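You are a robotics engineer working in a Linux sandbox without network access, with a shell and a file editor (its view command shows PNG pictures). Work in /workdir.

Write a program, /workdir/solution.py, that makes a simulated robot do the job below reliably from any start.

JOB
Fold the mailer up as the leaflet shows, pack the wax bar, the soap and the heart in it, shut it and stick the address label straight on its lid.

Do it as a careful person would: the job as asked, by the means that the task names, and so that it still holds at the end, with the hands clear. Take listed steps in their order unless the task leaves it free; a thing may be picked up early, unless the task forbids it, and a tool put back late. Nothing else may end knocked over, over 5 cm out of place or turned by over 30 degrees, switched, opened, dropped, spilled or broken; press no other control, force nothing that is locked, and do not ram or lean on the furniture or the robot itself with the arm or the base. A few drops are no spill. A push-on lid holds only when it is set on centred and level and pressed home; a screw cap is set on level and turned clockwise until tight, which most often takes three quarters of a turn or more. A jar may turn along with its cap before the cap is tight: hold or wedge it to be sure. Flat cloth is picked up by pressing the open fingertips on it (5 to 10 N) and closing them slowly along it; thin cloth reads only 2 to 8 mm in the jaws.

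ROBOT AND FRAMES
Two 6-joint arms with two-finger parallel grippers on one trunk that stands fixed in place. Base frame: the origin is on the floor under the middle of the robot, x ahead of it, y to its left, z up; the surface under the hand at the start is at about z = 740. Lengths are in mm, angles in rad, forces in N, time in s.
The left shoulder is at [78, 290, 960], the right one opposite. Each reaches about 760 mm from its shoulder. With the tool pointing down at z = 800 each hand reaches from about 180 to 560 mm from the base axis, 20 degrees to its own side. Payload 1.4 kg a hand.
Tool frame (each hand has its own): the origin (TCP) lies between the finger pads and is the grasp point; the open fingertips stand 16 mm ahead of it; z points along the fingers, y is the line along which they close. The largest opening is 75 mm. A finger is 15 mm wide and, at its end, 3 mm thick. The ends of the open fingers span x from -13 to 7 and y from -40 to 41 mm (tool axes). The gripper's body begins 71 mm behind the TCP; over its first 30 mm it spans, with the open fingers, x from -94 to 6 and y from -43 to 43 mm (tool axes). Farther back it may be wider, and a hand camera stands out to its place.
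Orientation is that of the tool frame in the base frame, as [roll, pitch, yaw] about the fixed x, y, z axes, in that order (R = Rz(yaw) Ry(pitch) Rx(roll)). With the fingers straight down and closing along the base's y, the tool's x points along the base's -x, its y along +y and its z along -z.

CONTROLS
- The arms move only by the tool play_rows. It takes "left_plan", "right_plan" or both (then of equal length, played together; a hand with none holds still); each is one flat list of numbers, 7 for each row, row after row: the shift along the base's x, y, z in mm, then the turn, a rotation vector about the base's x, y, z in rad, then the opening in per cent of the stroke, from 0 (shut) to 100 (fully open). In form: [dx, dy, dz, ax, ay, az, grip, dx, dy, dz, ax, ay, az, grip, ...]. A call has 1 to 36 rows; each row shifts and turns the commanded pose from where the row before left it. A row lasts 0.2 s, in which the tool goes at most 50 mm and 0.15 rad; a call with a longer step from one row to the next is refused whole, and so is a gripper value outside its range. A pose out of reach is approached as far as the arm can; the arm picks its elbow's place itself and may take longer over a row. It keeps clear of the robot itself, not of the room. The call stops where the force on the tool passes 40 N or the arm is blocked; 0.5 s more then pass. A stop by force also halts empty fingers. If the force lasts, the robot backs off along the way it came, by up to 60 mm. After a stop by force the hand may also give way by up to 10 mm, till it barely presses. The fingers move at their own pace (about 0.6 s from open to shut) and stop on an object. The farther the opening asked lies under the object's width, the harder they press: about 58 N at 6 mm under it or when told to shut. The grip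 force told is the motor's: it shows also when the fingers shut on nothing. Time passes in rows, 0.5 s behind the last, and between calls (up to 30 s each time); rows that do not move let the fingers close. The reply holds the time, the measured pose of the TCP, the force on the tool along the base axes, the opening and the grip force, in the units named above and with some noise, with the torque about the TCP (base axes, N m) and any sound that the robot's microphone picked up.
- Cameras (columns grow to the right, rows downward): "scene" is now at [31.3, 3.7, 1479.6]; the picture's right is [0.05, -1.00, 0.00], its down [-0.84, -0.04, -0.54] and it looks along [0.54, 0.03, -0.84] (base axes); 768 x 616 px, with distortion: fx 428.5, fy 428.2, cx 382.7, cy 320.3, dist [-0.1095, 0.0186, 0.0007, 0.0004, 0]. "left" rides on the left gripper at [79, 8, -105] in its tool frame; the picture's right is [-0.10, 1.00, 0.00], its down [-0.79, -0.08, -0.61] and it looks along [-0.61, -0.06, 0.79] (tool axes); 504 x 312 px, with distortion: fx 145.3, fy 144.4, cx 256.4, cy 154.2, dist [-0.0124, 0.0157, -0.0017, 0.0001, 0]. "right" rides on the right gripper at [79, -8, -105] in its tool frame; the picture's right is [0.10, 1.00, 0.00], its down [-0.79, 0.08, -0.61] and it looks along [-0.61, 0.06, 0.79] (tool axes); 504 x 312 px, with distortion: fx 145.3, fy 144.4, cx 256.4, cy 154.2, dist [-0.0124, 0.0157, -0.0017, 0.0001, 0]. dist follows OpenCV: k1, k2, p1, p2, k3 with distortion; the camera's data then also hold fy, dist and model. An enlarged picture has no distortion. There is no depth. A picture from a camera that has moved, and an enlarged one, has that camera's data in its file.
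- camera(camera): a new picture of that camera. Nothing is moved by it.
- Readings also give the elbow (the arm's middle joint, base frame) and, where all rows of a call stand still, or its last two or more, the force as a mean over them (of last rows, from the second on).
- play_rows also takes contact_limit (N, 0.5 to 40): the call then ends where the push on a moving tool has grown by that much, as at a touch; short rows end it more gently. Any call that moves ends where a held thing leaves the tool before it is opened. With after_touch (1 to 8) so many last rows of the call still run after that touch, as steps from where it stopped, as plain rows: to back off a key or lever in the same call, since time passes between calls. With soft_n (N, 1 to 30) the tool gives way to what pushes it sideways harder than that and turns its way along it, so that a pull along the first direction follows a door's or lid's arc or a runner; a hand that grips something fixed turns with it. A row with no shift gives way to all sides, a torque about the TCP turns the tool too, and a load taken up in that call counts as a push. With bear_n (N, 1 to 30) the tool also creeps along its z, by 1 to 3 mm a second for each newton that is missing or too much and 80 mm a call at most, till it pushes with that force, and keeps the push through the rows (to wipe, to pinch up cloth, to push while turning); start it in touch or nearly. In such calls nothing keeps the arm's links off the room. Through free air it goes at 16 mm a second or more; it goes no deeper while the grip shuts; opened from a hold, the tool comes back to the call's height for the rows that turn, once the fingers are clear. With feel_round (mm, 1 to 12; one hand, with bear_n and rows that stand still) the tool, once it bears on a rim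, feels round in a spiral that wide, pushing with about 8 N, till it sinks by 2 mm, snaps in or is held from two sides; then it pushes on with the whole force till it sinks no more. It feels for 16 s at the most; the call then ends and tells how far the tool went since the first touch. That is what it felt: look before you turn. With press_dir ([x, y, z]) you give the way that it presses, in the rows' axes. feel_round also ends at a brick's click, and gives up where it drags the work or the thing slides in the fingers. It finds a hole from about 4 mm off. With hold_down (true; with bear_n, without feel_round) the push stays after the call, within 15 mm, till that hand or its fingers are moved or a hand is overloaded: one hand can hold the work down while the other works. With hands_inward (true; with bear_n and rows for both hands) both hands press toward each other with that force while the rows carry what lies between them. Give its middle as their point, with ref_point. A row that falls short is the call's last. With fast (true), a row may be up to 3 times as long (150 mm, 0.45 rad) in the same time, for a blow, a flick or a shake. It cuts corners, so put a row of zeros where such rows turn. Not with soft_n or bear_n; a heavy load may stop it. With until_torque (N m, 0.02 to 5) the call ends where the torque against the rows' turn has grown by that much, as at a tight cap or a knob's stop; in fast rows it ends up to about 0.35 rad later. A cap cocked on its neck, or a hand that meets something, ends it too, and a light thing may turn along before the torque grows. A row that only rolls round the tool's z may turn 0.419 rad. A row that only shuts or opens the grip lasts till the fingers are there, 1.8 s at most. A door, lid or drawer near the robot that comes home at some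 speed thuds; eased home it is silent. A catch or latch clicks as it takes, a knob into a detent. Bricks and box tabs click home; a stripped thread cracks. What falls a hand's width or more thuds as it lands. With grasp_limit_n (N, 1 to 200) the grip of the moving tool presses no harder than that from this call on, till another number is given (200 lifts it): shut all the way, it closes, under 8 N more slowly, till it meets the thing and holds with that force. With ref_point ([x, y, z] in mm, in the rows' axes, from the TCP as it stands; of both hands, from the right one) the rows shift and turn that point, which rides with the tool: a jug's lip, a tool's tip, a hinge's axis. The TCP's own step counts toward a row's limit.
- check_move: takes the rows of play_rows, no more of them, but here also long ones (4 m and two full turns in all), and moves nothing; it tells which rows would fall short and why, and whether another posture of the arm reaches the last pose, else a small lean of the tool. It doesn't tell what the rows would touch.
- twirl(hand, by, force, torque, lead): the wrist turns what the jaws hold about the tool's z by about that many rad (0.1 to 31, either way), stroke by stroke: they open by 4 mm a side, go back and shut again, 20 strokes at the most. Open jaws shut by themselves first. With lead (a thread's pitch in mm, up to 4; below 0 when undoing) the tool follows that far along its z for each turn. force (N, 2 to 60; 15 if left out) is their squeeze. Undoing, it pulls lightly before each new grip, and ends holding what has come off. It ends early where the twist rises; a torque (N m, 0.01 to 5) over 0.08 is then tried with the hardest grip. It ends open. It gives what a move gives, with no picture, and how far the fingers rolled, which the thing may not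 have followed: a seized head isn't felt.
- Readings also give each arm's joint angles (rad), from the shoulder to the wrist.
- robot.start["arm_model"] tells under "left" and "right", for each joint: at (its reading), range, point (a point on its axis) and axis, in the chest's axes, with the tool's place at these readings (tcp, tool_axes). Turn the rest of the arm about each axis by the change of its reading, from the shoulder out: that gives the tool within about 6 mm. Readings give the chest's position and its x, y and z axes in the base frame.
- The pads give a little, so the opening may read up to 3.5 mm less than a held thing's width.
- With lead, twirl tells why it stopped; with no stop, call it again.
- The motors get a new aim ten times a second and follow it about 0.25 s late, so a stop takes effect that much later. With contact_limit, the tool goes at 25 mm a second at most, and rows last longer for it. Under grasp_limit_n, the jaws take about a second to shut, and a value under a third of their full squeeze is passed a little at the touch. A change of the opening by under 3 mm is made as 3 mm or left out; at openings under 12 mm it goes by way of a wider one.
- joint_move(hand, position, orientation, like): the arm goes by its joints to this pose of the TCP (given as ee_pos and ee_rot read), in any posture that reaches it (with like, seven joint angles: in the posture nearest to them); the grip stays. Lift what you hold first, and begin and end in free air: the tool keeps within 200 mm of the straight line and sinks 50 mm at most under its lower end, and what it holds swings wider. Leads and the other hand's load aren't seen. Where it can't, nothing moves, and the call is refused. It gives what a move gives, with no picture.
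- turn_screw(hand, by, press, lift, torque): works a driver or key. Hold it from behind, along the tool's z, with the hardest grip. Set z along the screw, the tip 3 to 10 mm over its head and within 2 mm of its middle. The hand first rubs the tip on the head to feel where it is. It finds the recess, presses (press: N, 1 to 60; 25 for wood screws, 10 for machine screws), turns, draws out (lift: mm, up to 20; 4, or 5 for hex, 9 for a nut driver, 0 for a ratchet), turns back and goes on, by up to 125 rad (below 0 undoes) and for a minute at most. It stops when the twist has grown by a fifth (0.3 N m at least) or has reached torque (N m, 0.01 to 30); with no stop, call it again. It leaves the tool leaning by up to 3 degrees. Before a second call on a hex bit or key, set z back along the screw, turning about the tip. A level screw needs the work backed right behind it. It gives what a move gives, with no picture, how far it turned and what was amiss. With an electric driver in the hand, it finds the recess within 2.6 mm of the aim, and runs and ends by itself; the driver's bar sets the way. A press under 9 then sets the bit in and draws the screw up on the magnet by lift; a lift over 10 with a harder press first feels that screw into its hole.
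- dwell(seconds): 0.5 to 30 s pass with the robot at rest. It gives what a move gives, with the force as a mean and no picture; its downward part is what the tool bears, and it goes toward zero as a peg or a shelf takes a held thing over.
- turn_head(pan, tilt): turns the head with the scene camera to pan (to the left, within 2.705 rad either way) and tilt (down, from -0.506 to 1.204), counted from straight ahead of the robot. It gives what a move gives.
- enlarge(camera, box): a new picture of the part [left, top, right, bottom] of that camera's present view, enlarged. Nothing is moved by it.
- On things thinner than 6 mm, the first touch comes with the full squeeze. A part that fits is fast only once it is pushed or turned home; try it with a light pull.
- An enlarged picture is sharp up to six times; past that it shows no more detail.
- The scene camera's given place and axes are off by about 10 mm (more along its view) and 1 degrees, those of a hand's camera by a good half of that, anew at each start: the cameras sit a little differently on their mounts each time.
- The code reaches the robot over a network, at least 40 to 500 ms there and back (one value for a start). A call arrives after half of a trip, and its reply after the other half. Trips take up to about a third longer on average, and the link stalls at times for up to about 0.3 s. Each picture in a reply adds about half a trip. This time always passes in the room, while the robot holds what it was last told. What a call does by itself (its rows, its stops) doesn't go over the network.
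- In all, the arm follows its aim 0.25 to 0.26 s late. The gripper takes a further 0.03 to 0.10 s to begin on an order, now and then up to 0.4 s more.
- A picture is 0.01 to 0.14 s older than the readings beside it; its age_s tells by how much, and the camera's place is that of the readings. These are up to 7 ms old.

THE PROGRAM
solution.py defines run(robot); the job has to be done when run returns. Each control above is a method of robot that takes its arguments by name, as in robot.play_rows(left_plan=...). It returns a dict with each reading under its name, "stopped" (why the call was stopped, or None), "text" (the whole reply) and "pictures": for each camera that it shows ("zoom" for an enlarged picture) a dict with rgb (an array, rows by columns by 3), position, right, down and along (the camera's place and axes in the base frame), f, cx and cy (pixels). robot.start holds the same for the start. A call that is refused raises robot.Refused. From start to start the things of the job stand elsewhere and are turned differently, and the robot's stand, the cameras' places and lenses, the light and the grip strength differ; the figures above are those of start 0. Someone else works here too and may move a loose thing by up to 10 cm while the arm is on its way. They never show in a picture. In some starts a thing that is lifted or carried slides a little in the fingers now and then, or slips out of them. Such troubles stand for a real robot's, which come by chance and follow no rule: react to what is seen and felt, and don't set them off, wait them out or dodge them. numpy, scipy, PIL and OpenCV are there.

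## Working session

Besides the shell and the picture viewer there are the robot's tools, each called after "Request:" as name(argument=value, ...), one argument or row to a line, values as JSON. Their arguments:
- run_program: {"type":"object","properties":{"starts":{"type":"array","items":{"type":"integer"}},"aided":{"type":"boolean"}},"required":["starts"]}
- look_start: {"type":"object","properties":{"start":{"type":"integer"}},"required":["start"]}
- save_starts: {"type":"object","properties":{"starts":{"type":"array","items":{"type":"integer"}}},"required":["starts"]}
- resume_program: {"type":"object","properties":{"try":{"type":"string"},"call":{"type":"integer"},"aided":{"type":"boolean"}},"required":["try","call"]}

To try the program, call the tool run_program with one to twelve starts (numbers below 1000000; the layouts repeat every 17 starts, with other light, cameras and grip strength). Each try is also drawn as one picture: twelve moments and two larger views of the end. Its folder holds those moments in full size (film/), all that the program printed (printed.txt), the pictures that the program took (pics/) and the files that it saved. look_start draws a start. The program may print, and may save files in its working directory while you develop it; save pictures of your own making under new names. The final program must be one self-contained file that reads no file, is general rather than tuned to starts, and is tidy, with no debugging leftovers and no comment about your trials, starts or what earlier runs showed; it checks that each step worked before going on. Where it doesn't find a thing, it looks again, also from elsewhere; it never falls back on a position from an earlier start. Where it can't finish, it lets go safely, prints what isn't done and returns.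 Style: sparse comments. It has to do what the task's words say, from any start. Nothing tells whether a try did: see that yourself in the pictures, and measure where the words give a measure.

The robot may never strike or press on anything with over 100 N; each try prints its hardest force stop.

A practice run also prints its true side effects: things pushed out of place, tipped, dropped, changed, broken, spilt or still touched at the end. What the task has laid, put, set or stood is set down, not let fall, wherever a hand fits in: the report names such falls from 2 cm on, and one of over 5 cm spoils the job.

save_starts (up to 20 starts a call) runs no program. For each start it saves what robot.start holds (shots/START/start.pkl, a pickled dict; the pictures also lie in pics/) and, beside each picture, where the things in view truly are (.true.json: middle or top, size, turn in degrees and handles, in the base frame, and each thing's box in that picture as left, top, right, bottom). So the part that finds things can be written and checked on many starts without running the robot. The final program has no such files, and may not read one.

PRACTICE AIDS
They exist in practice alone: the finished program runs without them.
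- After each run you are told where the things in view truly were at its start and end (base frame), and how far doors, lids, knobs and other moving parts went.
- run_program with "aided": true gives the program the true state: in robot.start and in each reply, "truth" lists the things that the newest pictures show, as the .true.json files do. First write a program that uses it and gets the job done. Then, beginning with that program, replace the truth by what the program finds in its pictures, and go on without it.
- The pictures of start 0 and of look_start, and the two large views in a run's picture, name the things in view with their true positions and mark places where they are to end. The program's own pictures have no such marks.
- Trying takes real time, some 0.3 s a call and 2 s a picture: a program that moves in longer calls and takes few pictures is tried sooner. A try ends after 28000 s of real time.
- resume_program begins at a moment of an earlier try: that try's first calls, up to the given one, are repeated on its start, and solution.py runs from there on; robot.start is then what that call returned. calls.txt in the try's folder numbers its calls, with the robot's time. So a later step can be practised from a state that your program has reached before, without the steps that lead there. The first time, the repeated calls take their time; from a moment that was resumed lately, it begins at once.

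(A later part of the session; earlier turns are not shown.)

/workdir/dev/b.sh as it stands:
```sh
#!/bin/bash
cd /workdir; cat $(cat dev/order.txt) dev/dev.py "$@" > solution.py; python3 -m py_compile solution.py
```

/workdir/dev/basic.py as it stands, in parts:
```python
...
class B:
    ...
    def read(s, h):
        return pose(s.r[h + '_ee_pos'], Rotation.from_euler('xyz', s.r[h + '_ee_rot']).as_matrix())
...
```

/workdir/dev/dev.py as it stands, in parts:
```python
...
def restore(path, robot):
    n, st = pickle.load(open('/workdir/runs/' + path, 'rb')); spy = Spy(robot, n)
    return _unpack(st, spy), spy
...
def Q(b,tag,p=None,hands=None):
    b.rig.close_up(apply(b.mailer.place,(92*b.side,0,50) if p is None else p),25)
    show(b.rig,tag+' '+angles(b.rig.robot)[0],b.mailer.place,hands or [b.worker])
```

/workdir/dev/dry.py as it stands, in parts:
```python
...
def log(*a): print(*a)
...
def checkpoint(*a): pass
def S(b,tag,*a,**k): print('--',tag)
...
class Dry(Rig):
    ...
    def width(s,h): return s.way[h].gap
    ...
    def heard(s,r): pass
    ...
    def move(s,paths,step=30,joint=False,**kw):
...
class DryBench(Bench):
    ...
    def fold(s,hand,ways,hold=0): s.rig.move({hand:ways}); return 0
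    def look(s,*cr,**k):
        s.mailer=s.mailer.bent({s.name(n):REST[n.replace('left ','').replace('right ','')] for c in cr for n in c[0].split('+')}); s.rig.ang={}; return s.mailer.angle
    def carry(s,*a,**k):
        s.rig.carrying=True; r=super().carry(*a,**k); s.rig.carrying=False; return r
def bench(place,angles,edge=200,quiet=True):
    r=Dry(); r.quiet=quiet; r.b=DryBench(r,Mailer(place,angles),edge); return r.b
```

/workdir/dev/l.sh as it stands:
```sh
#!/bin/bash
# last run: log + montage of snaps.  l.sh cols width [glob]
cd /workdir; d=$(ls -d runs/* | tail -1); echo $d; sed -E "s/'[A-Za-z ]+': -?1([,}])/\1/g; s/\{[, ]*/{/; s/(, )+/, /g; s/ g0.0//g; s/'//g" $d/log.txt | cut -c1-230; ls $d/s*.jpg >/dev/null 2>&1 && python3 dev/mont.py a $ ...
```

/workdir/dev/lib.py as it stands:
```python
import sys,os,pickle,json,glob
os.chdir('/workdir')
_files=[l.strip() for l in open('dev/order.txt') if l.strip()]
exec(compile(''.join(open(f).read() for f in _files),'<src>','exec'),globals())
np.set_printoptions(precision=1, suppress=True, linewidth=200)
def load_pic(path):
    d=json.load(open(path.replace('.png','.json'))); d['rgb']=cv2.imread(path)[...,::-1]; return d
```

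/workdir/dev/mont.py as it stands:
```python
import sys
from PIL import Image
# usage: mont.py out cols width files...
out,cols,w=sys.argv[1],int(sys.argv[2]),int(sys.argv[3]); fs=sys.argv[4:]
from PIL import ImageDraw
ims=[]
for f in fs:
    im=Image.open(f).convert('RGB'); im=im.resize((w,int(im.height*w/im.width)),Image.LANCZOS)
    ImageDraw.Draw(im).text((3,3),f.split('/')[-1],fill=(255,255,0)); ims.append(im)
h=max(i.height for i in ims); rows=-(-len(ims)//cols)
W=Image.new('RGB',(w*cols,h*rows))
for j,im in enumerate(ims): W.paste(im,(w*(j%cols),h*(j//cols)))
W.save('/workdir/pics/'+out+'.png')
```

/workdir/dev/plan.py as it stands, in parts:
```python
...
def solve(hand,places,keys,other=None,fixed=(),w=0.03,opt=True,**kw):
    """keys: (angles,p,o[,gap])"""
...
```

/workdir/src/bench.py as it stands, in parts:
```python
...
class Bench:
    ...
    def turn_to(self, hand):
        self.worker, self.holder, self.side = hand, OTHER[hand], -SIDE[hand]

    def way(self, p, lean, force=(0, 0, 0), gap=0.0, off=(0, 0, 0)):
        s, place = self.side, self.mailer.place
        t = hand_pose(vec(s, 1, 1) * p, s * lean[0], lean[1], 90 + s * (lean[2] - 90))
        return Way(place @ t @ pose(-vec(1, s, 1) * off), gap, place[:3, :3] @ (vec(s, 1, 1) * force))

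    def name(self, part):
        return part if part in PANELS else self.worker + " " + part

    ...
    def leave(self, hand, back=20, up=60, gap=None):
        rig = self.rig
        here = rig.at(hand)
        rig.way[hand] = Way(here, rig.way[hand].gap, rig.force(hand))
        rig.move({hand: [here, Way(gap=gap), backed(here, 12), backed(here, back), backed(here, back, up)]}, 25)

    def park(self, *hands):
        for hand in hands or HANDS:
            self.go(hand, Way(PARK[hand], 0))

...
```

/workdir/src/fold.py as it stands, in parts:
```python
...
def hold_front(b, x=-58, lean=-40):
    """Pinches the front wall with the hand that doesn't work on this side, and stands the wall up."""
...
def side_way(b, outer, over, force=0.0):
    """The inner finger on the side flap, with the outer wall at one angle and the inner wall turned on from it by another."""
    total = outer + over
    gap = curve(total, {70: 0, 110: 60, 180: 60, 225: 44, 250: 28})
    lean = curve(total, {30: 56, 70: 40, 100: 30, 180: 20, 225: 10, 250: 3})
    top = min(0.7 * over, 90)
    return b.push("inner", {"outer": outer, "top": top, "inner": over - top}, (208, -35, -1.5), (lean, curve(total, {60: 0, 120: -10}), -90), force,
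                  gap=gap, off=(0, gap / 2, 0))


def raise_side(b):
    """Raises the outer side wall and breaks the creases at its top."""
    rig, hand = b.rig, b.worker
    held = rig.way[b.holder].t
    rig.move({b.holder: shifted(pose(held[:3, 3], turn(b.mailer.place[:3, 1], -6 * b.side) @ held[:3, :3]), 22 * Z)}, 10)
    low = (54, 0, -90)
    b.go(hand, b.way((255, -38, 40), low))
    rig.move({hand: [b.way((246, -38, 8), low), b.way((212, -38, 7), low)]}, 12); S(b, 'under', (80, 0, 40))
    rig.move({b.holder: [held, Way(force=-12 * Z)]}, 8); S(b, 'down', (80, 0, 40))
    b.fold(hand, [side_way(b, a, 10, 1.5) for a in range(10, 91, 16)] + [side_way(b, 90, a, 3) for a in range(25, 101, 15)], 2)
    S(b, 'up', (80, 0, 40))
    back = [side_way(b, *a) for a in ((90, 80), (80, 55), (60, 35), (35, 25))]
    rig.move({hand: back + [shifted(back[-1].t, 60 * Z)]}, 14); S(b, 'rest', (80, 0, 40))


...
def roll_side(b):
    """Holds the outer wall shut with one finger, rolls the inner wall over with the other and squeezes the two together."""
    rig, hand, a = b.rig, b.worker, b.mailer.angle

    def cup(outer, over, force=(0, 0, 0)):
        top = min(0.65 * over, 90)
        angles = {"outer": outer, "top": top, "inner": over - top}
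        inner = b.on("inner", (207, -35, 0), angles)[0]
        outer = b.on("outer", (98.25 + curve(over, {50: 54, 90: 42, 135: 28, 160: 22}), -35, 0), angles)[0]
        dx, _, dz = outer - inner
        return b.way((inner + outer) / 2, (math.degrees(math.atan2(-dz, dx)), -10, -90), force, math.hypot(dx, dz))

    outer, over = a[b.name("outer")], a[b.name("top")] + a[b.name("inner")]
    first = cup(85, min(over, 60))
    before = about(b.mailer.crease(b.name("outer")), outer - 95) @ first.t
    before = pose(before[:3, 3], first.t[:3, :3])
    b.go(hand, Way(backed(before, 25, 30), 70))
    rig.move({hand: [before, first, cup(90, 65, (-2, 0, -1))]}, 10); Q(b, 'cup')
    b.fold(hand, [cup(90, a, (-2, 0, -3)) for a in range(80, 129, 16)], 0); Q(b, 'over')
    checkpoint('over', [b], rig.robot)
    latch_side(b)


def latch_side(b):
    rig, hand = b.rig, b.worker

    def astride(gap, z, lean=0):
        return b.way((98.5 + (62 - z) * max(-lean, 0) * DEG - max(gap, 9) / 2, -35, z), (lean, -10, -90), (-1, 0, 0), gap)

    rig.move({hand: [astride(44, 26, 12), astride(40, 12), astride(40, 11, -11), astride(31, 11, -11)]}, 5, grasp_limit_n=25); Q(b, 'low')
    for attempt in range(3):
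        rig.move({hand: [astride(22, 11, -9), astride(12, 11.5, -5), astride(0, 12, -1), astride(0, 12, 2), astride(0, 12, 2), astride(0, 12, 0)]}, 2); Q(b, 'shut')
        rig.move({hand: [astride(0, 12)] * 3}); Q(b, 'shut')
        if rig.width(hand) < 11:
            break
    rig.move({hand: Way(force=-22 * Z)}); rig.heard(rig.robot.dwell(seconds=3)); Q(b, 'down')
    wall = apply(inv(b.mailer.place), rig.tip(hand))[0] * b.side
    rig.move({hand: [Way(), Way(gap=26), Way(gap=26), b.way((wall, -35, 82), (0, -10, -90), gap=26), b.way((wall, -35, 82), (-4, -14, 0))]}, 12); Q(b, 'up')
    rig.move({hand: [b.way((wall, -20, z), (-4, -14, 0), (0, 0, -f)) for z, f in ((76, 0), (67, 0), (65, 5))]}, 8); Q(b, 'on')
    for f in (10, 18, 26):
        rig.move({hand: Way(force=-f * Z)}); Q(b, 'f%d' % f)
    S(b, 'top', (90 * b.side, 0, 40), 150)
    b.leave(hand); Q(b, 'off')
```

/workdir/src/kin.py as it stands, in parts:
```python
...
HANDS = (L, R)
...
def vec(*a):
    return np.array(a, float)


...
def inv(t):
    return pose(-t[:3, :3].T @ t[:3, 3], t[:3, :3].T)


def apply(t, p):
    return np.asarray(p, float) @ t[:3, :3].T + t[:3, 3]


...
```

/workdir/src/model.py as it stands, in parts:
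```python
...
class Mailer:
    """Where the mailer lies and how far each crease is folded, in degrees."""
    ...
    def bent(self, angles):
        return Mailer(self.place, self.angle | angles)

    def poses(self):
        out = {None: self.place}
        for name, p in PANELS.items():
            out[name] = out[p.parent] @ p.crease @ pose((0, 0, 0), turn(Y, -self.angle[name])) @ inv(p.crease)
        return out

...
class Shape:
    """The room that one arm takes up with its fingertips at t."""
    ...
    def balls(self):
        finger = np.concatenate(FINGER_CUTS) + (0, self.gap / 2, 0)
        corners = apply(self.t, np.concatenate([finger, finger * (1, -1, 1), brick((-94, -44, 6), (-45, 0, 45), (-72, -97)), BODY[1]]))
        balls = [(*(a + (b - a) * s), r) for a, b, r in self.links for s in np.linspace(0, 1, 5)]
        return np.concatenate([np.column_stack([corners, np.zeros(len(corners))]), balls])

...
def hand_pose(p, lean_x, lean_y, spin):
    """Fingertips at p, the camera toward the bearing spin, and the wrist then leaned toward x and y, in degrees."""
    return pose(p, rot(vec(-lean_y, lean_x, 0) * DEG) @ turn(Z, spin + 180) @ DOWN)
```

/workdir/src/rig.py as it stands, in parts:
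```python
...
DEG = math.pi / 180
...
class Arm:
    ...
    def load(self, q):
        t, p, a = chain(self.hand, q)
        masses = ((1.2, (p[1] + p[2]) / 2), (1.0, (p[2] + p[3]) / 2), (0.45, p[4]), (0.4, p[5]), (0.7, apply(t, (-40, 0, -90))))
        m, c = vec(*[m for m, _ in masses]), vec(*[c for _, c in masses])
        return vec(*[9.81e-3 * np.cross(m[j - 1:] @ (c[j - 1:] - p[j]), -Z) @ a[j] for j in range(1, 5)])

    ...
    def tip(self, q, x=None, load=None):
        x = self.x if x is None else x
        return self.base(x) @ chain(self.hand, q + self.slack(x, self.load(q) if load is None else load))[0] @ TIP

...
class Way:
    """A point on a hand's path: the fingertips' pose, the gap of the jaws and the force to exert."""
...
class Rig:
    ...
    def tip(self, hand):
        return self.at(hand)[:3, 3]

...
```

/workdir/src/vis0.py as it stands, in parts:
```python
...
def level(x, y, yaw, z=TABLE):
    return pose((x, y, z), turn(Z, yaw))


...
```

```bash
cd /workdir && python3 - <<'E'
s=open('/workdir/src/fold.py').read()
i=s.index("    checkpoint('over', [b], rig.robot)")
s=s[:i]+'''    rig.move({hand: [astride(44, 26, 12), astride(40, 12), astride(40, 11, -11), astride(31, 11, -11)]}, 5, grasp_limit_n=25); Q(b, 'low')
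    for attempt in range(3):
        rig.move({hand: [astride(22, 11, -9), astride(12, 11.5, -5), astride(0, 12, -1), astride(0, 12, 2), astride(0, 12, 2), astride(0, 12, 0)]}, 2); Q(b, 'shut')
        rig.move({hand: [astride(0, 12)] * 3}); Q(b, 'shut')
        if rig.width(hand) < 11:
            break
    rig.move({hand: Way(force=-22 * Z)}); rig.heard(rig.robot.dwell(seconds=3)); Q(b, 'down')
    rig.move({hand: Way()})


def seat_side(b):
    """Lets go of the side wall and presses on its top till the tabs click."""
    rig, hand = b.rig, b.worker
    wall = apply(inv(b.mailer.place), rig.tip(hand))[0] * b.side
    lean = (-4, -14, 0)
    rig.move({hand: [Way(gap=26), Way(gap=26), b.way((wall, -35, 82), (0, -10, -90), gap=26), b.way((wall, -35, 82), lean)]}, 12); Q(b, 'up')
    rig.move({hand: [b.way((wall, -20, z), lean, (0, 0, -f)) for z, f in ((76, 0), (67, 0), (65, 5))]}, 8); Q(b, 'on')
    for f in (10, 18, 26):
        rig.move({hand: Way(force=-f * Z)}); Q(b, 'f%d' % f)
    S(b, 'top', (90 * b.side, 0, 40), 150)
    b.leave(hand); Q(b, 'off')
    b.mailer = b.mailer.bent({b.name(n): 90 for n in ("outer", "top", "inner", "front ear", "back ear")})
'''
s=s.replace('''    outer, over = a[b.name("outer")], a[b.name("top")]''','''    def astride(gap, z, lean=0):
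        return b.way((98.5 + (62 - z) * max(-lean, 0) * DEG - max(gap, 9) / 2, -35, z), (lean, -10, -90), (-1, 0, 0), gap)

    outer, over = a[b.name("outer")], a[b.name("top")]''')
open('/workdir/src/fold.py','w').write(s)
E
cat > dev/e23.py <<'E'
def job(b):
    b.turn_to(R); hold_front(b,-20); b.carry(L,level(400,150,-90)); b.rig.move({L:Way(force=-8*Z)}); b.look()
    raise_side(b); b.park(R); b.carry(L,level(400,60,-90)); b.rig.move({L:Way(force=-10*Z)}); b.look(('outer',20,90),('top+inner',0,70))
    checkpoint('S2',[b],b.rig.robot)
    roll_side(b); b.leave(L,30,40,gap=36); b.park(L); seat_side(b); b.park(R); b.look(('front',70,100),('back',55,100))
    checkpoint('S3',[b],b.rig.robot)
def run(robot):
    (b,),robot=restore('053_start4/cp_S1.pkl',robot); job(b); log(b.rig.sounds)
E
cat > dev/d1.py <<'E'
exec(open('/workdir/dev/dry.py').read())
A={'back':90,'front':88,'right front ear':92,'right back ear':92,'left front ear':90,'left back ear':90,'left outer':90,'left top':90,'left inner':90}
b=bench(level(400,0,-90),A,quiet=True); rig=b.rig
exec(open('/workdir/dev/e23.py').read()); job(b)
E
python3 dev/d1.py | cut -c1-150 | sed -E 's/,? ?(R:right (inner|front ear|back ear|outer|top)|L:front) -[0-9]+//g' | grep -v "\] *J\? *$"; dev/b.sh dev/e23.py
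```

```text
go right 6 0.0
R[246 -38   8] q[  9  45 118   4  36  16]  R feeder -16
R[212 -38   7] q[ 15  46 119  -4  38  24]  R feeder -7
-- under
-- down
R[ 84 -34  74] q[43 37 94 26 80 45] , R:right wing -0
R[ 81 -34  64] q[44 39 92 27 82 45] , R:right wing -0
R[ 79 -34  54] q[45 42 89 29 84 46] , R:right wing -0
-- up
R[ 82 -34  67] q[43 39 92 27 82 45] , R:right wing -0
-- rest
-- cup
-- over
-- low
-- shut
-- shut
-- down
-- up
-- on
-- f10
-- f18
-- f26
-- top
-- off
go right 2 0.0
```

```bash
cd /workdir && cat > /tmp/t.py <<'E'
exec(open('/workdir/dev/dry.py').read())
np.set_printoptions(precision=0,suppress=True,linewidth=200)
for y0 in (150,):
  b=bench(level(400,y0,-90),{})
  for lean in (54,48,44):
    for p in ((255,-38,40),(246,-38,8)):
        w=b.way(p,(lean,0,-90)); s=Shape(b.rig.arm[R],w.t,0); bl=s.balls()[:-7]
        m=np.maximum(bl[:,1]+270,bl[:,2]-820)-bl[:,3]; print(y0,lean,p,m.min().round(),bl[m.argmin()])
E
python3 /tmp/t.py; python3 -c "
import json
d=json.load(open('/workdir/dev/true_poses.json'))
print(str(d)[:600])"
```

```text
150 54 (255, -38, 40) 14.0 [ 406. -223.  866.   33.]
150 54 (246, -38, 8) -8.0 [ 406. -243.  855.   43.]
150 48 (255, -38, 40) 25.0 [ 406. -214.  878.   33.]
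150 48 (246, -38, 8) 7.0 [ 406. -231.  870.   43.]
150 44 (255, -38, 40) 32.0 [ 406. -207.  885.   33.]
150 44 (246, -38, 8) 16.0 [ 406. -223.  879.   43.]
[[478.93057603282836, -118.10148002099488, -10.212783688396238], [442.1915728510627, -37.26522911640314, 146.7198975477637], [340.55950391418486, -151.30786937851468, -111.05632851782435], [431.1715269113135, -84.85495886698196, -134.49954105711942], [386.4426020436225, -65.14198509741436, -14.514586730149365], [487.98245880848884, -162.85675920759257, -130.94695975719483], [510.5606200731839, -164.7558413320802, -27.78009132170342], [342.31197530324704, -127.56709897039899, -85.49878081408943], [425.2061655133718, 111.83896547288623, 169.02173339524236], [395.6824835275936, -48.50597556796085
```

```bash
cd /workdir && sed -i 's/    low = (54, 0, -90)/    low = (49, 0, -90)/; s/lean = curve(total, {30: 56, 70: 40/lean = curve(total, {30: 50, 70: 40/' src/fold.py && sed -i "s/S(b, 'under', (80, 0, 40))/Q(b, 'under')/; s/S(b, 'down', (80, 0, 40))/Q(b, 'down')/; s/S(b, 'up', (80, 0, 40))/Q(b, 'up')/; s/S(b, 'rest', (80, 0, 40))/Q(b, 'rest')/" src/fold.py && dev/b.sh dev/e23.py
```

```text
(no output)
```

Request:
resume_program(
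  try="runs/053_start4",
  call=335,
  aided=true,
)

```text
start 4: the program ran to its end; ended at 650 s after 68 calls; force stops 0; side effects: none; picture: runs/054_start4/film.png
truly, at the start (base frame, mm): mailer middle [386.0, -65.0, 741.0], turned -15.0 degrees; wax bar middle [228.0, 450.0, 748.0], turned -87.0 degrees; mailer inside top [387.0, -61.0, 743.0], turned -15.0 degrees; soap middle [506.0, 306.0, 748.0], turned 0.0 degrees; heart middle [272.0, 283.0, 748.0], turned 176.0 degrees; address label middle [385.0, -379.0, 815.0], turned -63.0 degrees; mailer front wall middle [364.0, -153.0, 741.0], turned to 0.0 degrees (shut 90.0, open 0.0); mailer left lid wing middle [325.0, 137.0, 741.0], turned to 0.0 degrees (shut 90.0, open 0.0); mailer left front ear middle [247.0, -121.0, 741.0], turned to -0.0 degrees (shut 90.0, open 0.0); mailer left outer wall middle [261.0, -33.0, 741.0], turned to -0.0 degrees (shut 90.0, open 0.0); mailer tuck flap middle [453.0, 191.0, 741.0], turned to -0.0 degrees (shut 90.0, open 0.0); mailer left wall top middle [227.0, -24.0, 741.0], turned to 0.0 degrees (shut 90.0, open 0.0); mailer lid middle [431.0, 109.0, 741.0], turned to -0.0 degrees (shut 90.0, open 0.0); mailer back wall middle [409.0, 23.0, 741.0], turned to -0.0 degrees (shut 90.0, open 0.0); mailer left inner wall middle [194.0, -15.0, 741.0], turned to 0.0 degrees (shut 90.0, open 0.0); mailer left back ear middle [291.0, 52.0, 741.0], turned to 0.0 degrees (shut 90.0, open 0.0)
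truly, at the end (base frame, mm): mailer middle [413.0, 69.0, 741.0], turned -89.0 degrees; wax bar middle [228.0, 450.0, 748.0], turned -87.0 degrees; mailer inside top [417.0, 69.0, 743.0], turned -89.0 degrees; soap middle [506.0, 306.0, 748.0], turned 0.0 degrees; heart middle [272.0, 283.0, 748.0], turned 176.0 degrees; address label middle [385.0, -379.0, 815.0], turned -63.0 degrees; label feeder middle [422.0, -361.0, 777.0], turned -63.0 degrees; mailer left lid wing middle [472.0, 180.0, 863.0], turned to 0.0 degrees (shut 90.0, open 0.0); mailer left wall top middle [411.0, 164.0, 805.0], turned to 80.8 degrees (shut 90.0, open 0.0); mailer left front ear middle [378.0, 163.0, 772.0], turned to 89.5 degrees (shut 90.0, open 0.0); mailer left outer wall middle [411.0, 167.0, 773.0], turned to 89.6 degrees (shut 90.0, open 0.0); mailer left inner wall middle [411.0, 160.0, 775.0], turned to 98.5 degrees (shut 90.0, open 0.0); mailer tuck flap middle [478.0, 70.0, 947.0], turned to -0.4 degrees (shut 90.0, open 0.0); mailer front wall middle [353.0, 68.0, 773.0], turned to 89.3 degrees (shut 90.0, open 0.0)
truly, parts that move: mailer front wall turns from 90 (shut) to 0 (open) degrees: 0 at the start, 0 to 89.3 on the way, 89.3 at the end; mailer left lid wing turns from 90 (shut) to 0 (open) degrees: 0 at the start, 0 to 0 on the way, 0 at the end; mailer left front ear turns from 90 (shut) to 0 (open) degrees: -0 at the start, -0 to 95.2 on the way, 89.5 at the end; mailer left outer wall turns from 90 (shut) to 0 (open) degrees: -0 at the start, -0 to 90.5 on the way, 89.6 at the end; mailer tuck flap turns from 90 (shut) to 0 (open) degrees: -0 at the start, -0.5 to 0.3 on the way, -0.4 at the end; mailer left wall top turns from 90 (shut) to 0 (open) degrees: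 0 at the start, 0 to 88.7 on the way, 80.8 at the end; mailer lid turns from 90 (shut) to 0 (open) degrees: -0 at the start, -2.9 to 0.2 on the way, -1.5 at the end; mailer back wall turns from 90 (shut) to 0 (open) degrees: -0 at the start, -0 to 90.5 on the way, 89.3 at the end
```

```bash
cd /workdir && dev/l.sh 4 400
```

```text
runs/054_start4
look 0.77 [396.0 148.8 -89.7] front=87.0 back=90.0 lid=-0.4 tuck=-0.4 LfrontE=90.0 LbackE=90.0 Louter=90.0 Ltop=90.0 Linner=90.0 RfrontE=95.1 RbackE=92.0 front=88 LfrontE=90 Linner=98 Ltop=81 Louter=90 LbackE=90 back=90 RfrontE=88
go right 5 0.0
346 under @=(406, 148, 766, -89, 5) R[211.8 -37.8   8. ] e[-0.2  0.2  1. ] f[-0.6  0.2 -0.4]
348 down Rinner=4 Rtop=4 Router=8 @=(405, 152, 742, -89, 0) R[212.  -37.7   7.9] e[-0.   0.3  0.9] f[-0.7  0.2 -0.4]
362 up RfrontE=90 Rtop=92 Rinner=14 Router=82 RbackE=90 @=(405, 153, 742, -89, 0) R[ 85.5 -34.8  54. ] e[ 6.5 -0.6 -0. ] f[-0.6  0.6 -4.5] g57.1
364 rest Rinner=2 Rtop=51 R[173.7 -32.4 137.8] e[-2.7  2.6  1.7] f[ 0.3 -0.   0.1] g16.5
look 0.78 [402.8 65.7 -89.8] front=87.0 back=90.0 lid=-0.4 tuck=-0.4 LfrontE=90.0 LbackE=90.0 Louter=90.0 Ltop=90.0 Linner=90.0 RfrontE=95.1 RbackE=92.0 Router=49.4 Rtop=27.3 Rinner=19.3 @=(412, 68, 742, -89, 1)
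CHECKPOINT S2 call 368 t 588.5
go right 2 0.0
371 cup Rtop=62 Router=90 R[ 77.9 -33.9  68.5] e[-1.4  1.1 -0.5] f[-1.1 -0.2 -0.2] g54.8
376 over Rtop=100 Rinner=22 @=(412, 68, 742, -89, 0) R[ 78.5 -35.1  41.7] e[-1.3 -0.1  4.8] f[-2.9  0.6 -5.4] g39.6
378 low Rinner=63 Rtop=97 @=(412, 69, 741, -89, 0) R[ 87.1 -30.9  20.8] e[-5.7  4.1  9.8] f[-0.6  0.5 -3.6] g31.9
380 shut Rinner=108 Rtop=72 R[ 93.  -31.8  21.1] e[-1.   3.2  9.1] f[-2.1  0.4 -4. ] g8.8
382 shut  R[ 92.9 -31.8  21.1] e[-1.1  3.2  9.1] f[-2.1  0.3 -4. ] g8.8
385 down Rinner=100 Rtop=80 R[ 93.6 -32.4  16.9] e[-0.4  2.6  4.9] f[ -0.4   0.2 -24.2] g9.0
390 up lid=-2 R[ 92.3 -34.6  80.3] e[-1.1  0.4 -1.7] f[-0.2  0.3  0.4]
392 on  R[ 92.5 -20.4  67. ] e[-0.9 -0.4  2. ] f[ 0.   0.7 -5.9]
394 f10 Rtop=82 Rinner=97 R[ 92.5 -19.6  66.8] e[-0.9  0.4  1.8] f[ -0.    0.4 -10.8]
396 f18 Rtop=94 Rinner=86 @=(412, 69, 742, -89, 0) R[ 92.1 -19.2  65. ] e[-1.3  0.8  0. ] f[ -0.2  -0.1 -18.1]
398 f26  R[ 93.5 -20.   63.5] e[ 0.   0.  -1.5] f[ -0.3  -0.6 -25.7]
398 top L[-385.6 -162.5  221.6] e[-0.8 -1.   1.6] f[ 0.1  0.1 -1.1] R[ 93.5 -20.   63.5] e[ 0.   0.  -1.5] f[ -0.3  -0.6 -25.7]
399   snap 2  
401 off @=(413, 69, 741, -89, 0) R[ 92.3 -22.1 141.7] e[ 0.3  2.5 -1.1] f[-0.2 -0.2  0.6]
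go right 2 0.0
look 0.74 [402.4 65.8 -89.4] front=89.2 back=88.8 lid=-0.4 tuck=-0.4 LfrontE=90.0 LbackE=90.0 Louter=90.0 Ltop=90.0 Linner=90.0 RfrontE=90.0 RbackE=90.0 Router=90.0 Rtop=90.0 Rinner=90.0 
CHECKPOINT S3 call 403 t 649.3
heard: click, clickheard: click, click
```

View /workdir/pics/a.png

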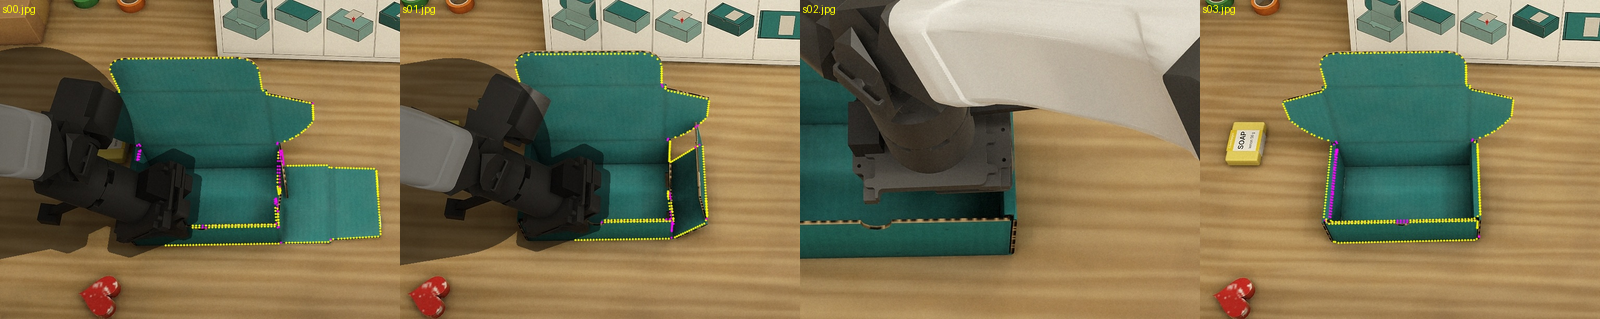

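```bash
cd /workdir && cat src/vis0.py src/track.py && cat shots/4/pics/*scene*.true.json | head -c 2500
```

```text
TABLE = 740.0
CARD = 2.7


class View:
    """A picture with its camera's lens and pose."""

    def __init__(self, pic):
        self.rgb = np.ascontiguousarray(pic["rgb"])
        self.h, self.w = self.rgb.shape[:2]
        self.f = vec(pic["f"], pic.get("fy", pic["f"]))
        self.c = vec(pic["cx"], pic["cy"])
        self.dist = np.asarray(pic.get("dist", np.zeros(5)), float)
        axes = np.array([pic["right"], pic["down"], pic["along"]], float).T
        self.given = pose(pic["position"], Rotation.from_matrix(axes).as_matrix())
        self.pose = self.given
        r, g, b = np.moveaxis(self.rgb.astype(np.float32), -1, 0)
        self.tint = (g + b) / 2 - r
        self.hue = self.tint / (r + g + b + 30)
        self.teal = (self.tint > 0.17 * (g + r) + 4) & (g > 0.8 * b)
        self.wood = (r - b > 0.17 * (r + b) + 6) & (g > 0.6 * r) & (r > 45)

    def project(self, points, at=None):
        v = apply(inv(self.pose if at is None else at), points)
        n = v[..., :2] / np.maximum(v[..., 2:], 1.0)
        x, y = n[..., 0], n[..., 1]
        k1, k2, p1, p2, _ = self.dist
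        r2 = np.minimum(x * x + y * y, 6.0)
        k = 1 + k1 * r2 + k2 * r2 * r2
        bent = np.stack([x * k + 2 * p1 * x * y + p2 * (r2 + 2 * x * x), y * k + p1 * (r2 + 2 * y * y) + 2 * p2 * x * y], -1)
        return np.where(v[..., 2:] > 5, bent * self.f + self.c, -1e4)

    def rays(self, uv):
        k = vec((self.f[0], 0, self.c[0]), (0, self.f[1], self.c[1]), (0, 0, 1))
        n = cv2.undistortPoints(np.asarray(uv, float).reshape(-1, 1, 2), k, self.dist)[:, 0]
        return np.column_stack([n, np.ones(len(n))]) @ self.pose[:3, :3].T

    def on_level(self, uv, z):
        d = self.rays(uv)
        return self.pose[:3, 3] + d * ((z - self.pose[2, 3]) / d[:, 2:])

    def sample(self, image, uv, outside=0.0):
        uv = np.asarray(uv, np.float32)
        flat = uv.reshape(-1, 2)
        n = len(flat)
        flat = np.concatenate([flat, np.zeros((-n % 512, 2), np.float32)]).reshape(-1, 512, 2)
        out = cv2.remap(np.asarray(image, np.float32), flat, None, cv2.INTER_LINEAR, borderValue=(outside,) * 4)
        return out.reshape(-1, *image.shape[2:])[:n].reshape(*uv.shape[:-1], *image.shape[2:])

    def inside(self, uv, margin=2):
        return ((uv >= margin) & (uv <= vec(self.w, self.h) - 1 - margin)).all(-1)


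def level(x, y, yaw, z=TABLE):
    return pose((x, y, z), turn(Z, yaw))


def yaw_of(t):
    return math.degrees(math.atan2(t[1, 0], t[0, 0]))


def along_polygon(poly, spacing, margin=2.0, closed=True):
    """Points along a polygon's sides with each side's direction."""
    points, tangents = [], []
    for a, b in zip(poly, np.roll(poly, -1, 0) if closed else poly[1:]):
        length = np.linalg.norm(b - a)
        if length > 2 * margin + 1:
            n = max(1, int((length - 2 * margin) / spacing))
            for s in margin + (np.arange(n) + 0.5) * (length - 2 * margin) / n:
                points.append(a + (b - a) * s / length)
                tangents.append((b - a) / length)
    return np.array(points), np.array(tangents)


def flat_outline(half):
    return np.concatenate([half, half[::-1] * (-1, 1)])


def find_flat_blank(views, outline):
    """Coarse pose of the flat blank from its colour, with the share of it that fits."""
    cell = 4.0
    xs, ys = np.meshgrid(np.arange(-120, 1100, cell), np.arange(-800, 800, cell), indexing="ij")
    grid = np.stack([xs, ys, 0 * xs + TABLE + CARD], -1)
    vote = np.zeros(xs.shape, np.float32)
    for v in views:
        vote += v.sample(v.teal.astype(np.float32) - v.wood, v.project(grid))
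    vote = np.clip(vote, -1, 1)
    best, k = (-1e9,), 80
    for yaw in range(0, 360, 3):
        shape = np.zeros((2 * k + 1, 2 * k + 1), np.uint8)
        p = outline @ turn(Z, yaw)[:2, :2].T / cell + k
        cv2.fillPoly(shape, [np.int32(p[:, ::-1] * 16)], 1, shift=4)
        score = cv2.matchTemplate(vote, shape.astype(np.float32), cv2.TM_CCORR) / shape.sum()
        i, j = np.unravel_index(score.argmax(), score.shape)
        best = max(best, (score[i, j], xs[i + k, 0], ys[0, j + k], yaw))
    return level(*best[1:]), best[0]


def find_edges(view, points, outward, reach):
    """Where the card's colour ends near each point, looking outward: pixels, normals and which were found."""
    uv = view.project(points)
    side = view.project(points + np.cross(Z, outward)) - uv
    normal = side[:, ::-1] * (1, -1) / (np.linalg.norm(side, axis=1, keepdims=True) + 1e-9)
    normal *= np.sign(((view.project(points + outward) - uv) * normal).sum(1, keepdims=True))
    s = np.arange(-reach - 3, reach + 3.01, 0.5)
    line = uv[:, None] + s[None, :, None] * normal[:, None]
    tint = ndimage.gaussian_filter1d(view.sample(view.tint, line), 1.2, axis=1)
    teal, wood = view.sample(view.teal, line), view.sample(view.wood, line)
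    drop = tint[:, :-2] - tint[:, 2:]
    k = 6 + (drop[:, 5:-5] * (1 - 0.3 * np.abs(s[6:-6]) / reach)).argmax(1)
    i = np.arange(len(k))
    a, b, c = drop[i, k - 2], drop[i, k - 1], drop[i, k]
    offset = s[k] + 0.5 * np.clip(0.5 * (a - c) / np.minimum(a - 2 * b + c, -1e-6), -1, 1)
    beyond = np.minimum(k[:, None] + np.arange(3, 12), len(s) - 1)
    ok = (teal[i, k - 5] > 0.5) & (wood[i[:, None], beyond].max(1) > 0.5) & (b > 4)
    ok &= view.inside(line[i, k - 6]) & view.inside(line[i, k + 6])
    return uv + offset[:, None] * normal, normal, ok


def outline_points(outline, spacing=5.0):
    p, t = along_polygon(outline, spacing)
    return np.column_stack([p, np.full(len(p), CARD)]), np.column_stack([t[:, 1], -t[:, 0], np.zeros(len(p))])


def locate_camera(view, blank, outline, reaches=(25, 18, 12, 8, 5, 3, 2)):
    """Moves the view's pose until the flat blank's outline fits; gives the edges that were used."""
    points, outward = outline_points(outline)
    points, outward = apply(blank, points), outward @ blank[:3, :3].T
    start, x = view.pose, np.zeros(6)
    scale = vec(1, 1, 1, 0.01, 0.01, 0.01)
    for reach in reaches:
        uv, normal, ok = find_edges(view, points, outward, reach)
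        if ok.sum() < 20:
            view.pose = start
            return None

        def error(x):
            e = ((view.project(points[ok], start @ nudge(x * scale)) - uv[ok]) * normal[ok]).sum(1)
            return np.concatenate([e, x * reach * 0.01])

        fit = optimize.least_squares(error, x, loss="cauchy", f_scale=reach / 5, max_nfev=15)
        x = fit.x
        view.pose = start @ nudge(x * scale)
    good = np.flatnonzero(ok)[np.abs(fit.fun[:-6]) < 1.0]
    return good, uv[good], normal[good], float(np.median(np.abs(fit.fun[:-6])))


def locate_flat(view, blank, outline, reaches=(20, 12, 6, 3, 3)):
    points, outward = outline_points(outline)
    for reach in reaches:
        uv, normal, ok = find_edges(view, apply(blank, points), outward @ blank[:3, :3].T, reach)
        if ok.sum() < 20:
            return None

        def error(x):
            return ((view.project(apply(blank @ level(*x, 0), points[ok])) - uv[ok]) * normal[ok]).sum(1)

        blank = blank @ level(*optimize.least_squares(error, np.zeros(3), loss="cauchy", f_scale=reach / 5, max_nfev=15).x, 0)
    return blank


SIDES = max(len(p.corners) for p in PANELS.values())
NORMALS = vec(*[np.resize(p.normals, (SIDES, 2)) for p in PANELS.values()])
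OFFSETS = vec(*[np.resize(p.offsets, SIDES) for p in PANELS.values()])


def family(name):
    return [name] + [n for child, p in PANELS.items() if p.parent == name for n in family(child)]


def face_seen(poses, eye, rays):
    """For each ray, the number of the panel whose coloured face it meets first; -1 for a cut edge or none."""
    back = vec(*[inv(poses[n]) for n in PANELS])
    o, d = back[:, :3, :3] @ eye + back[:, :3, 3], rays @ back[:, :3, :3].transpose(0, 2, 1)
    depths = []
    for z in (CARD * (o[:, 2] > CARD / 2), CARD * (o[:, 2] <= CARD / 2)):
        s = (z - o[:, 2])[:, None] / (d[..., 2] + 1e-12)
        p = o[:, None, :2] + s[..., None] * d[..., :2]
        inside = ((p @ NORMALS.transpose(0, 2, 1)) < OFFSETS[:, None] + 0.01).all(-1) & (s > 0)
        depths.append(np.where(inside, s, np.inf))
    depths = np.concatenate(depths + [np.full((1, len(rays)), 1e9)])
    first = depths.argmin(0)
    return np.where(first < len(PANELS), first, -1)


class Edges:
    """The places in a view where the mailer's colour should end at the given panels' rims, as the model has it."""

    def __init__(self, view, mailer, names, hidden):
        poses, eye, order = mailer.poses(), view.pose[:3, 3], list(PANELS)
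        local, owner, uv, normal, faces = [], [], [], [], []
        for n in names:
            p, t = PANELS[n], poses[n]
            for z in (0, CARD):
                rim = np.column_stack([p.rim, np.full(len(p.rim), z)])
                a, b = view.project(apply(t, [rim, rim + p.rim_along]))
                local.append(rim)
                uv.append(a)
                normal.append((b - a)[:, ::-1] * (1, -1))
                owner += [order.index(n)] * len(rim)
            faces.append(apply(t, np.column_stack([p.face, np.full(len(p.face), CARD / 2)])))
        local, owner, uv, normal = np.concatenate(local), np.array(owner), np.concatenate(uv), np.concatenate(normal)
        normal /= np.linalg.norm(normal, axis=1, keepdims=True) + 1e-9
        faces = view.project(np.concatenate(faces))
        probes = np.concatenate([uv + k * normal for k in (-2, -0.4, 0.4, 2)] + [faces])
        teal = face_seen(poses, eye, view.rays(probes)) >= 0
        free = view.inside(probes, 4) & (view.sample(hidden, probes) < 0.5)
        n = 4 * len(uv)
        a, b, c, d = teal[:n].reshape(4, -1)
        ok = (a == b) & (b != c) & (c == d) & free[:n].reshape(4, -1).all(0)
        normal[c] *= -1
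        self.view, self.local, self.owner, self.uv, self.normal = view, local[ok], owner[ok], uv[ok], normal[ok]
        self.faces = faces[teal[n:] & free[n:]]

    def tealness(self, uv):
        return np.clip((self.view.sample(self.view.hue, uv) - 0.03) / 0.09, 0, 1) if len(uv) else np.zeros(0)

    def evidence(self):
        return np.max([self.tealness(self.uv + (k - 2) * self.normal) * (1 - self.tealness(self.uv + (k + 2) * self.normal))
                       for k in (-2, 0, 2)], 0)

    def score(self):
        return (self.evidence() - 0.35).sum() - (1 - self.tealness(self.faces)).sum()

    def snap(self, reach):
        """Moves each place to the nearest end of the colour; tells which were found."""
        if not len(self.uv):
            return np.zeros(0, bool)
        s = np.arange(-reach - 3, reach + 3.01, 0.5)
        line = self.uv[:, None] + s[None, :, None] * self.normal[:, None]
        tint, teal = ndimage.gaussian_filter1d(self.view.sample(self.view.tint, line), 1.2, axis=1), self.tealness(line)
        drop = (tint[:, 5:-7] - tint[:, 7:-5]) * teal[:, 2:-10] * (1 - teal[:, 10:-2])
        k = (drop * (1 - 0.5 * np.abs(s[6:-6]) / reach)).argmax(1)
        i = np.arange(len(k))
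        self.uv = self.uv + s[k + 6, None] * self.normal
        return (teal[i, k + 2] > 0.6) & (teal[i, k + 10] < 0.5) & (drop[i, k] > 2)

    def points(self, poses):
        t = vec(*[poses[n] for n in PANELS])[self.owner]
        return (t[:, :3, :3] @ self.local[..., None])[..., 0] + t[:, :3, 3]

    def miss(self, poses):
        return ((self.view.project(self.points(poses)) - self.uv) * self.normal).sum(1)


def arm_mask(view, shapes):
    mask = np.zeros((view.h, view.w), np.uint8)
    for shape in shapes:
        for part, radius in shape.parts():
            depth = apply(inv(view.pose), part)[:, 2].min()
            if depth > 20:
                outline = cv2.convexHull(np.int32(np.clip(view.project(part), -20000, 20000)))
                cv2.fillConvexPoly(mask, outline, 1)
                cv2.polylines(mask, [outline], True, 1, int(min(2 * (radius + 3) * view.f[0] / depth, 900)) + 1)
    return mask.astype(np.float32)


def scan_crease(view, hidden, mailer, names, angles, unsure=()):
    """The best fitting angle, the same for each of the named creases."""
    parts = [n for n in family(names[0]) if not any(n in family(u) for u in unsure if u in family(names[0]))]

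    def score(a):
        return Edges(view, mailer.bent(dict.fromkeys(names, a)), parts, hidden).score()

    return mailer.bent(dict.fromkeys(names, float(max(np.arange(angles[0], angles[1] + 1, 2), key=score))))


def search_mailer(view, hidden, mailer, reach=112):
    """Where the mailer's outline fits best, far round its last place."""
    teal = cv2.blur(np.clip((view.hue - 0.03) / 0.09, 0, 1), (5, 5))
    shifts = np.mgrid[-reach:reach + 1:7, -reach:reach + 1:7, :1].reshape(3, -1).T
    best = (-1, mailer)
    for yaw in range(-30, 31, 5):
        turned = Mailer(mailer.place @ level(0, 0, yaw, 0), mailer.angle)
        e = Edges(view, turned, PANELS, 0 * hidden)
        uv, normal = view.project(e.points(turned.poses())[::3] + shifts[:, None]), 8 * e.normal[::3]
        score = (view.sample(teal, uv - normal) - view.sample(teal, uv + normal)).sum(1)
        best = max(best, (score.max(), Mailer(shifted(turned.place, shifts[score.argmax()]), mailer.angle)), key=lambda b: b[0])
    return best[1]


def fit_mailer(views, mailer, free, reaches=(8, 5, 3, 2), stay=1.0):
    """Fits the mailer's place and the named creases to the views; gives it with the share of its edges that fit."""
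    start, x = mailer, np.zeros(3 + len(free))

    def model(x):
        return Mailer(start.place @ level(*x[:3], 0), start.angle | {n: start.angle[n] + a for n, a in zip(free, x[3:])})

    for reach in reaches:
        edges = [Edges(v, model(x), PANELS, hidden) for v, hidden in views]
        found = np.concatenate([e.snap(reach) for e in edges])

        def error(x):
            poses = model(x).poses()
            return np.concatenate([e.miss(poses) for e in edges]) * found

        r = error(x)
        jac = np.column_stack([(error(x + 0.05 * d) - r) / 0.05 for d in np.eye(len(x))])
        prior, dx = np.diag(np.concatenate([np.full(3, 0.02 * stay), np.full(len(free), 0.05)])), 0 * x
        for _ in range(8):
            w = 1 / (1 + ((r + jac @ dx) / (0.3 * reach)) ** 2)
            dx = -np.linalg.solve(jac.T @ (jac * w[:, None]) + prior, jac.T @ (r * w) + prior @ x)
        x = x + dx
    return model(x), (found & (np.abs(r + jac @ dx) < 1.5)).sum() / max(len(found), 50)
{"time_s": 0.0, "things": [{"name": "mailer", "centre": [386.0, -65.0, 741.0], "size": [196.0, 118.0, 3.0], "yaw": -15.0, "tilt": 0, "foot_top_z": [740.0, 743.0], "box": [392, 318, 473, 413]}, {"name": "wax bar", "centre": [228.0, 450.0, 748.0], "size": [90.0, 41.0, 16.0], "yaw": -87.0, "tilt": 0, "foot_top_z": [740.0, 756.0], "box": [165, 380, 209, 405]}, {"name": "mailer inside", "top": [387.0, -61.0, 743.0], "size": [152.0, 91.0], "yaw": -15.0}, {"name": "soap", "centre": [506.0, 306.0, 748.0], "size": [68.0, 47.0, 16.0], "yaw": 0.0, "tilt": 0, "foot_top_z": [740.0, 756.0], "box": [272, 287, 298, 308]}, {"name": "heart", "centre": [272.0, 283.0, 748.0], "size": [51.0, 46.0, 16.0], "yaw": 176.0, "tilt": 0, "foot_top_z": [740.0, 756.0], "box": [254, 375, 278, 400]}, {"name": "address label",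 "centre": [385.0, -379.0, 815.0], "size": [64.0, 84.0, 0.0], "yaw": -63.0, "tilt": 0, "foot_top_z": [814.0, 816.0], "box": [567, 347, 615, 393]}, {"name": "mailer front wall", "centre": [364.0, -153.0, 741.0], "moves": "turns", "axis": [-0.97, 0.25, 0.0], "pivot": [372.0, -122.0, 741.0], "now": 0.0, "shut_open": [90.0, 0.0], "box": [445, 337, 493, 425]}, {"name": "mailer left lid wing", "centre": [325.0, 137.0, 741.0], "handles": [[306.0, 154.0, 741.0]], "moves": "turns", "axis": [0.25, 0.97, 0.0], "pivot": [347.0, 129.0, 741.0], "now": 0.0, "shut_open": [90.0, 0.0], "box": [319, 357, 366, 388]}, {"name": "mailer left front ear", "centre": [247.0, -121.0, 741.0], "handles": [[228.0, -112.0, 741.0]], "moves": "turns", "axis": [0.25, 0.97, 0.0], "pivot": [272.0, -130.0, 741.0], "now": -0.0, "shut_open": [90.0, 0.0], "box": [439, 413, 474, 445]}, {"name": "mailer left outer wall", "centre": [261.0, -33.0, 741.0], "moves": "turns", "axis": [0.25, 0.97, 0.0], "pivot": [291.0, -41.0, 741.0], "now": -0.0, "shut_open": [90.0, 0.0], "box": [380, 391, 446, 443]}, {"name": "mailer tuck flap", "centre": [453.0, 191.0, 741.0], "handles": [[458.0, 210.0, 741.0]], "moves": "turns", "axis": [0.97, -0.25, 0.0], "pivot": [446.0, 164.0, 741.0], "now": -0.0, "shut_open": [90.0, 0.0], "box": [303, 292, 353, 354]}, {"name": "mailer left wall top", "centre": [227.0, -24.0, 741.0], "moves": "turns", "axis": [0.25, 0.97, 0.0], "pivot": [230.0, -25.0, 741.0], "now": 0.0, "shut_open": [90.0, 0.0], "box": [381, 419, 434, 445]}, {"name": "mailer lid", "centre": [431.0, 109.0, 741.0], "moves": "turns", "axis": [0.97, -0.25, 0.0], "pivot": [417.0, 53.0, 741.0], "now": -0.0, "shut_open": [90.0, 0.0]
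```

```bash
cd /workdir; cat dev/plan.py dev/p5.py; sed -n 1,101p src/kin.py | grep -n "Q_M\|def \|LINK" | head -30
```

```text
exec(open('/workdir/dev/lib.py').read())
ARM={h:Arm(h) for h in HANDS}
def margins(hand,place,angles,p,o,gap=0,other=None,sweep=(),near=14,skip=()):
    t=place@hand_pose(p,*o); s=Shape(ARM[hand],t,gap)
    names=[n for n in PANELS if n not in skip]
    dots=np.concatenate([Mailer(place,a).dots(names) for a in (angles,*sweep)]) if not isinstance(angles,np.ndarray) else apply(place,angles)
    r=np.min([np.linalg.norm(dots-apply(t,(0,k*gap/2,0)),axis=1) for k in (1,-1)],0); k=(r>near)&(r<330)
    d=(s.distance(dots[k])-1.35-np.minimum(8,0.1*r[k]-1)).min()
    b=s.balls()[:-7]
    feeder=(np.maximum(b[:,1]+270,b[:,2]-820)-b[:,3]).min()
    leaflet=(690+0.2*(b[:,2]-740)-b[:,0]-b[:,3]).min()
    ap=s.apart(Shape(ARM[other[0]],place@other[1],other[2] if len(other)>2 else 0)) if other else 99
    return vec(s.room*100-15,d,s.off_table()-8,s.off_trunk()-20,feeder-8,ap-18,leaflet-10)
NAMES='room card table trunk feeder other leaflet'
def solve(hand,places,keys,other=None,fixed=(),w=0.03,opt=True,**kw):
    """keys: (angles,p,o[,gap])"""
    out=[];print(NAMES)
    for i,k in enumerate(keys):
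        a,p,o=k[:3]; gap=k[3] if len(k)>3 else 0
        dots=np.concatenate([Mailer(np.eye(4),b).dots([n for n in PANELS if n not in kw.get('skip',())]) for b in (a,*kw.get('sweep',()))])
        def M(x): return np.min([margins(hand,pl,dots,p,x,gap,other,near=kw.get('near',14)) for pl in places],0)
        x=vec(*o)
        if opt and i not in fixed:
            f=lambda x:(np.minimum(M(x),0)**2).sum()+w*w*((x-o)**2).sum()*10
            x=optimize.minimize(f,x,method='Nelder-Mead',options=dict(initial_simplex=np.vstack([x,x+np.eye(3)*10]),xatol=1,fatol=.05,maxfev=150)).x
        q=np.degrees(ARM[hand].joints(places[0]@hand_pose(p,*x))[0])
        print(np.round(p).astype(int),tuple(int(round(v)) for v in x),np.round(np.minimum(M(x),99)).astype(int),'q',np.round(q).astype(int)); out.append(x)
    return out
def polar(name,angles,r,a,y=0,off=0):
    c=Mailer(np.eye(4),angles).crease(name)
    return apply(c,(r*math.cos(a*DEG)+off*math.sin(a*DEG),y,r*math.sin(a*DEG)-off*math.cos(a*DEG)))
A=[level(385,-20,-4),level(385,0,4),level(435,-10,0)]
exec(open('/workdir/dev/plan.py').read())
B=[level(400,45,-90),level(410,35,-88)]
base={'front':88,'back':78}
hp=vec(-58,-60,38)
for o in ((-35,0,180),(-45,0,180)): print(o,[margins(L,pl,base,hp,o,3,near=30).round() for pl in B])
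hold=(L,hand_pose(hp,-40,0,180))
def P(part,a,p,extra={}):
    an=base|extra|{part:a}; return an,apply(Mailer(np.eye(4),an).poses()[part],p)
print('front ear')
solve(R,B,[(*P('right front ear',a,(137,-92,-2)),o) for a,o in ((0,(35,-15,-10)),(40,(40,-15,-10)),(80,(42,-5,-10)),(120,(42,5,-10)),(155,(35,10,-10)))],hold)
print('back ear')
solve(R,B,[(*P('right back ear',a,(141,84,-2),{'right front ear':95}),o) for a,o in ((0,(55,10,-70)),(30,(55,5,-70)),(45,(55,0,-60)),(60,(55,0,-40)),(75,(50,-10,-20)),(90,(45,-10,-10)),(120,(40,-20,-10)),(155,(30,-30,-10)))],hold)
17:def vec(*a):
21:def unit(v):
25:def rot(v):
29:def rotvec(m):
33:def turn(axis, deg):
37:def pose(p, r=None):
45:def inv(t):
49:def apply(t, p):
53:def nudge(v):
57:def wrap(deg):
62:Q_MIN = vec(-2.583, -1.535, 0.035, -1.535, 0.035, -2.059)
63:Q_MAX = vec(3.019, 2.059, 3.054, 1.535, 3.106, 2.059)
66:def chain(hand, q):
81:def solve_arm(hand, t):
100:    room = min((q - Q_MIN).min(), (Q_MAX - q).min(), (a + b - d) / 100)
```

```bash
cd /workdir && cat > dev/p7.py <<'E'
exec(open('/workdir/dev/plan.py').read())
B=[level(400,50,-90),level(410,40,-88)]
base={'front':89,'back':89,'tuck':50}|{h+' '+n:90 for h in HANDS for n in ('front ear','back ear','outer','top','inner')}
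hold=(L,hand_pose(vec(-40,-60,38),-40,0,180))
def P(part,a,p,extra={}):
    an=base|extra|{part:a}; return an,apply(Mailer(np.eye(4),an).poses()[part],p)
print('wing')
solve(R,B,[(*P('right wing',a,(134,184,-2)),o) for a,o in ((-15,(55,20,0)),(0,(55,20,0)),(30,(55,10,0)),(60,(55,0,0)),(90,(55,-10,0)),(120,(55,-20,0)),(155,(50,-35,0)))],hold)
E
python3 dev/p7.py
```

```text
wing
room card table trunk feeder other leaflet
[132  77 126] (56, 7, 13) [28 -3 92 99 33 99 99] q [ 12  40  84  49  33 -87]
[134  65 126] (55, 15, 1) [ 0  1 91 99 28 99 99] q [ 12  49  67  69  33 -82]
[129  41 127] (55, 10, 0) [34  0 93 99 33 99 99] q [ 13  37  87  51  34 -74]
[113  22 127] (57, 3, -2) [41  0 92 99 33 99 99] q [ 16  27 105  28  35 -62]
[ 90  14 127] (55, -10, 0) [56  0 93 99 42 78 99] q [ 23  18 122   1  46 -51]
[ 66  19 127] (55, -20, 0) [65  2 87 99 64 60 99] q [ 29  16 129 -17  55 -45]
[ 46  38 127] (56, -38, 0) [51  0 70 99 86 37 99] q [ 35  21 137 -46  71 -43]
```

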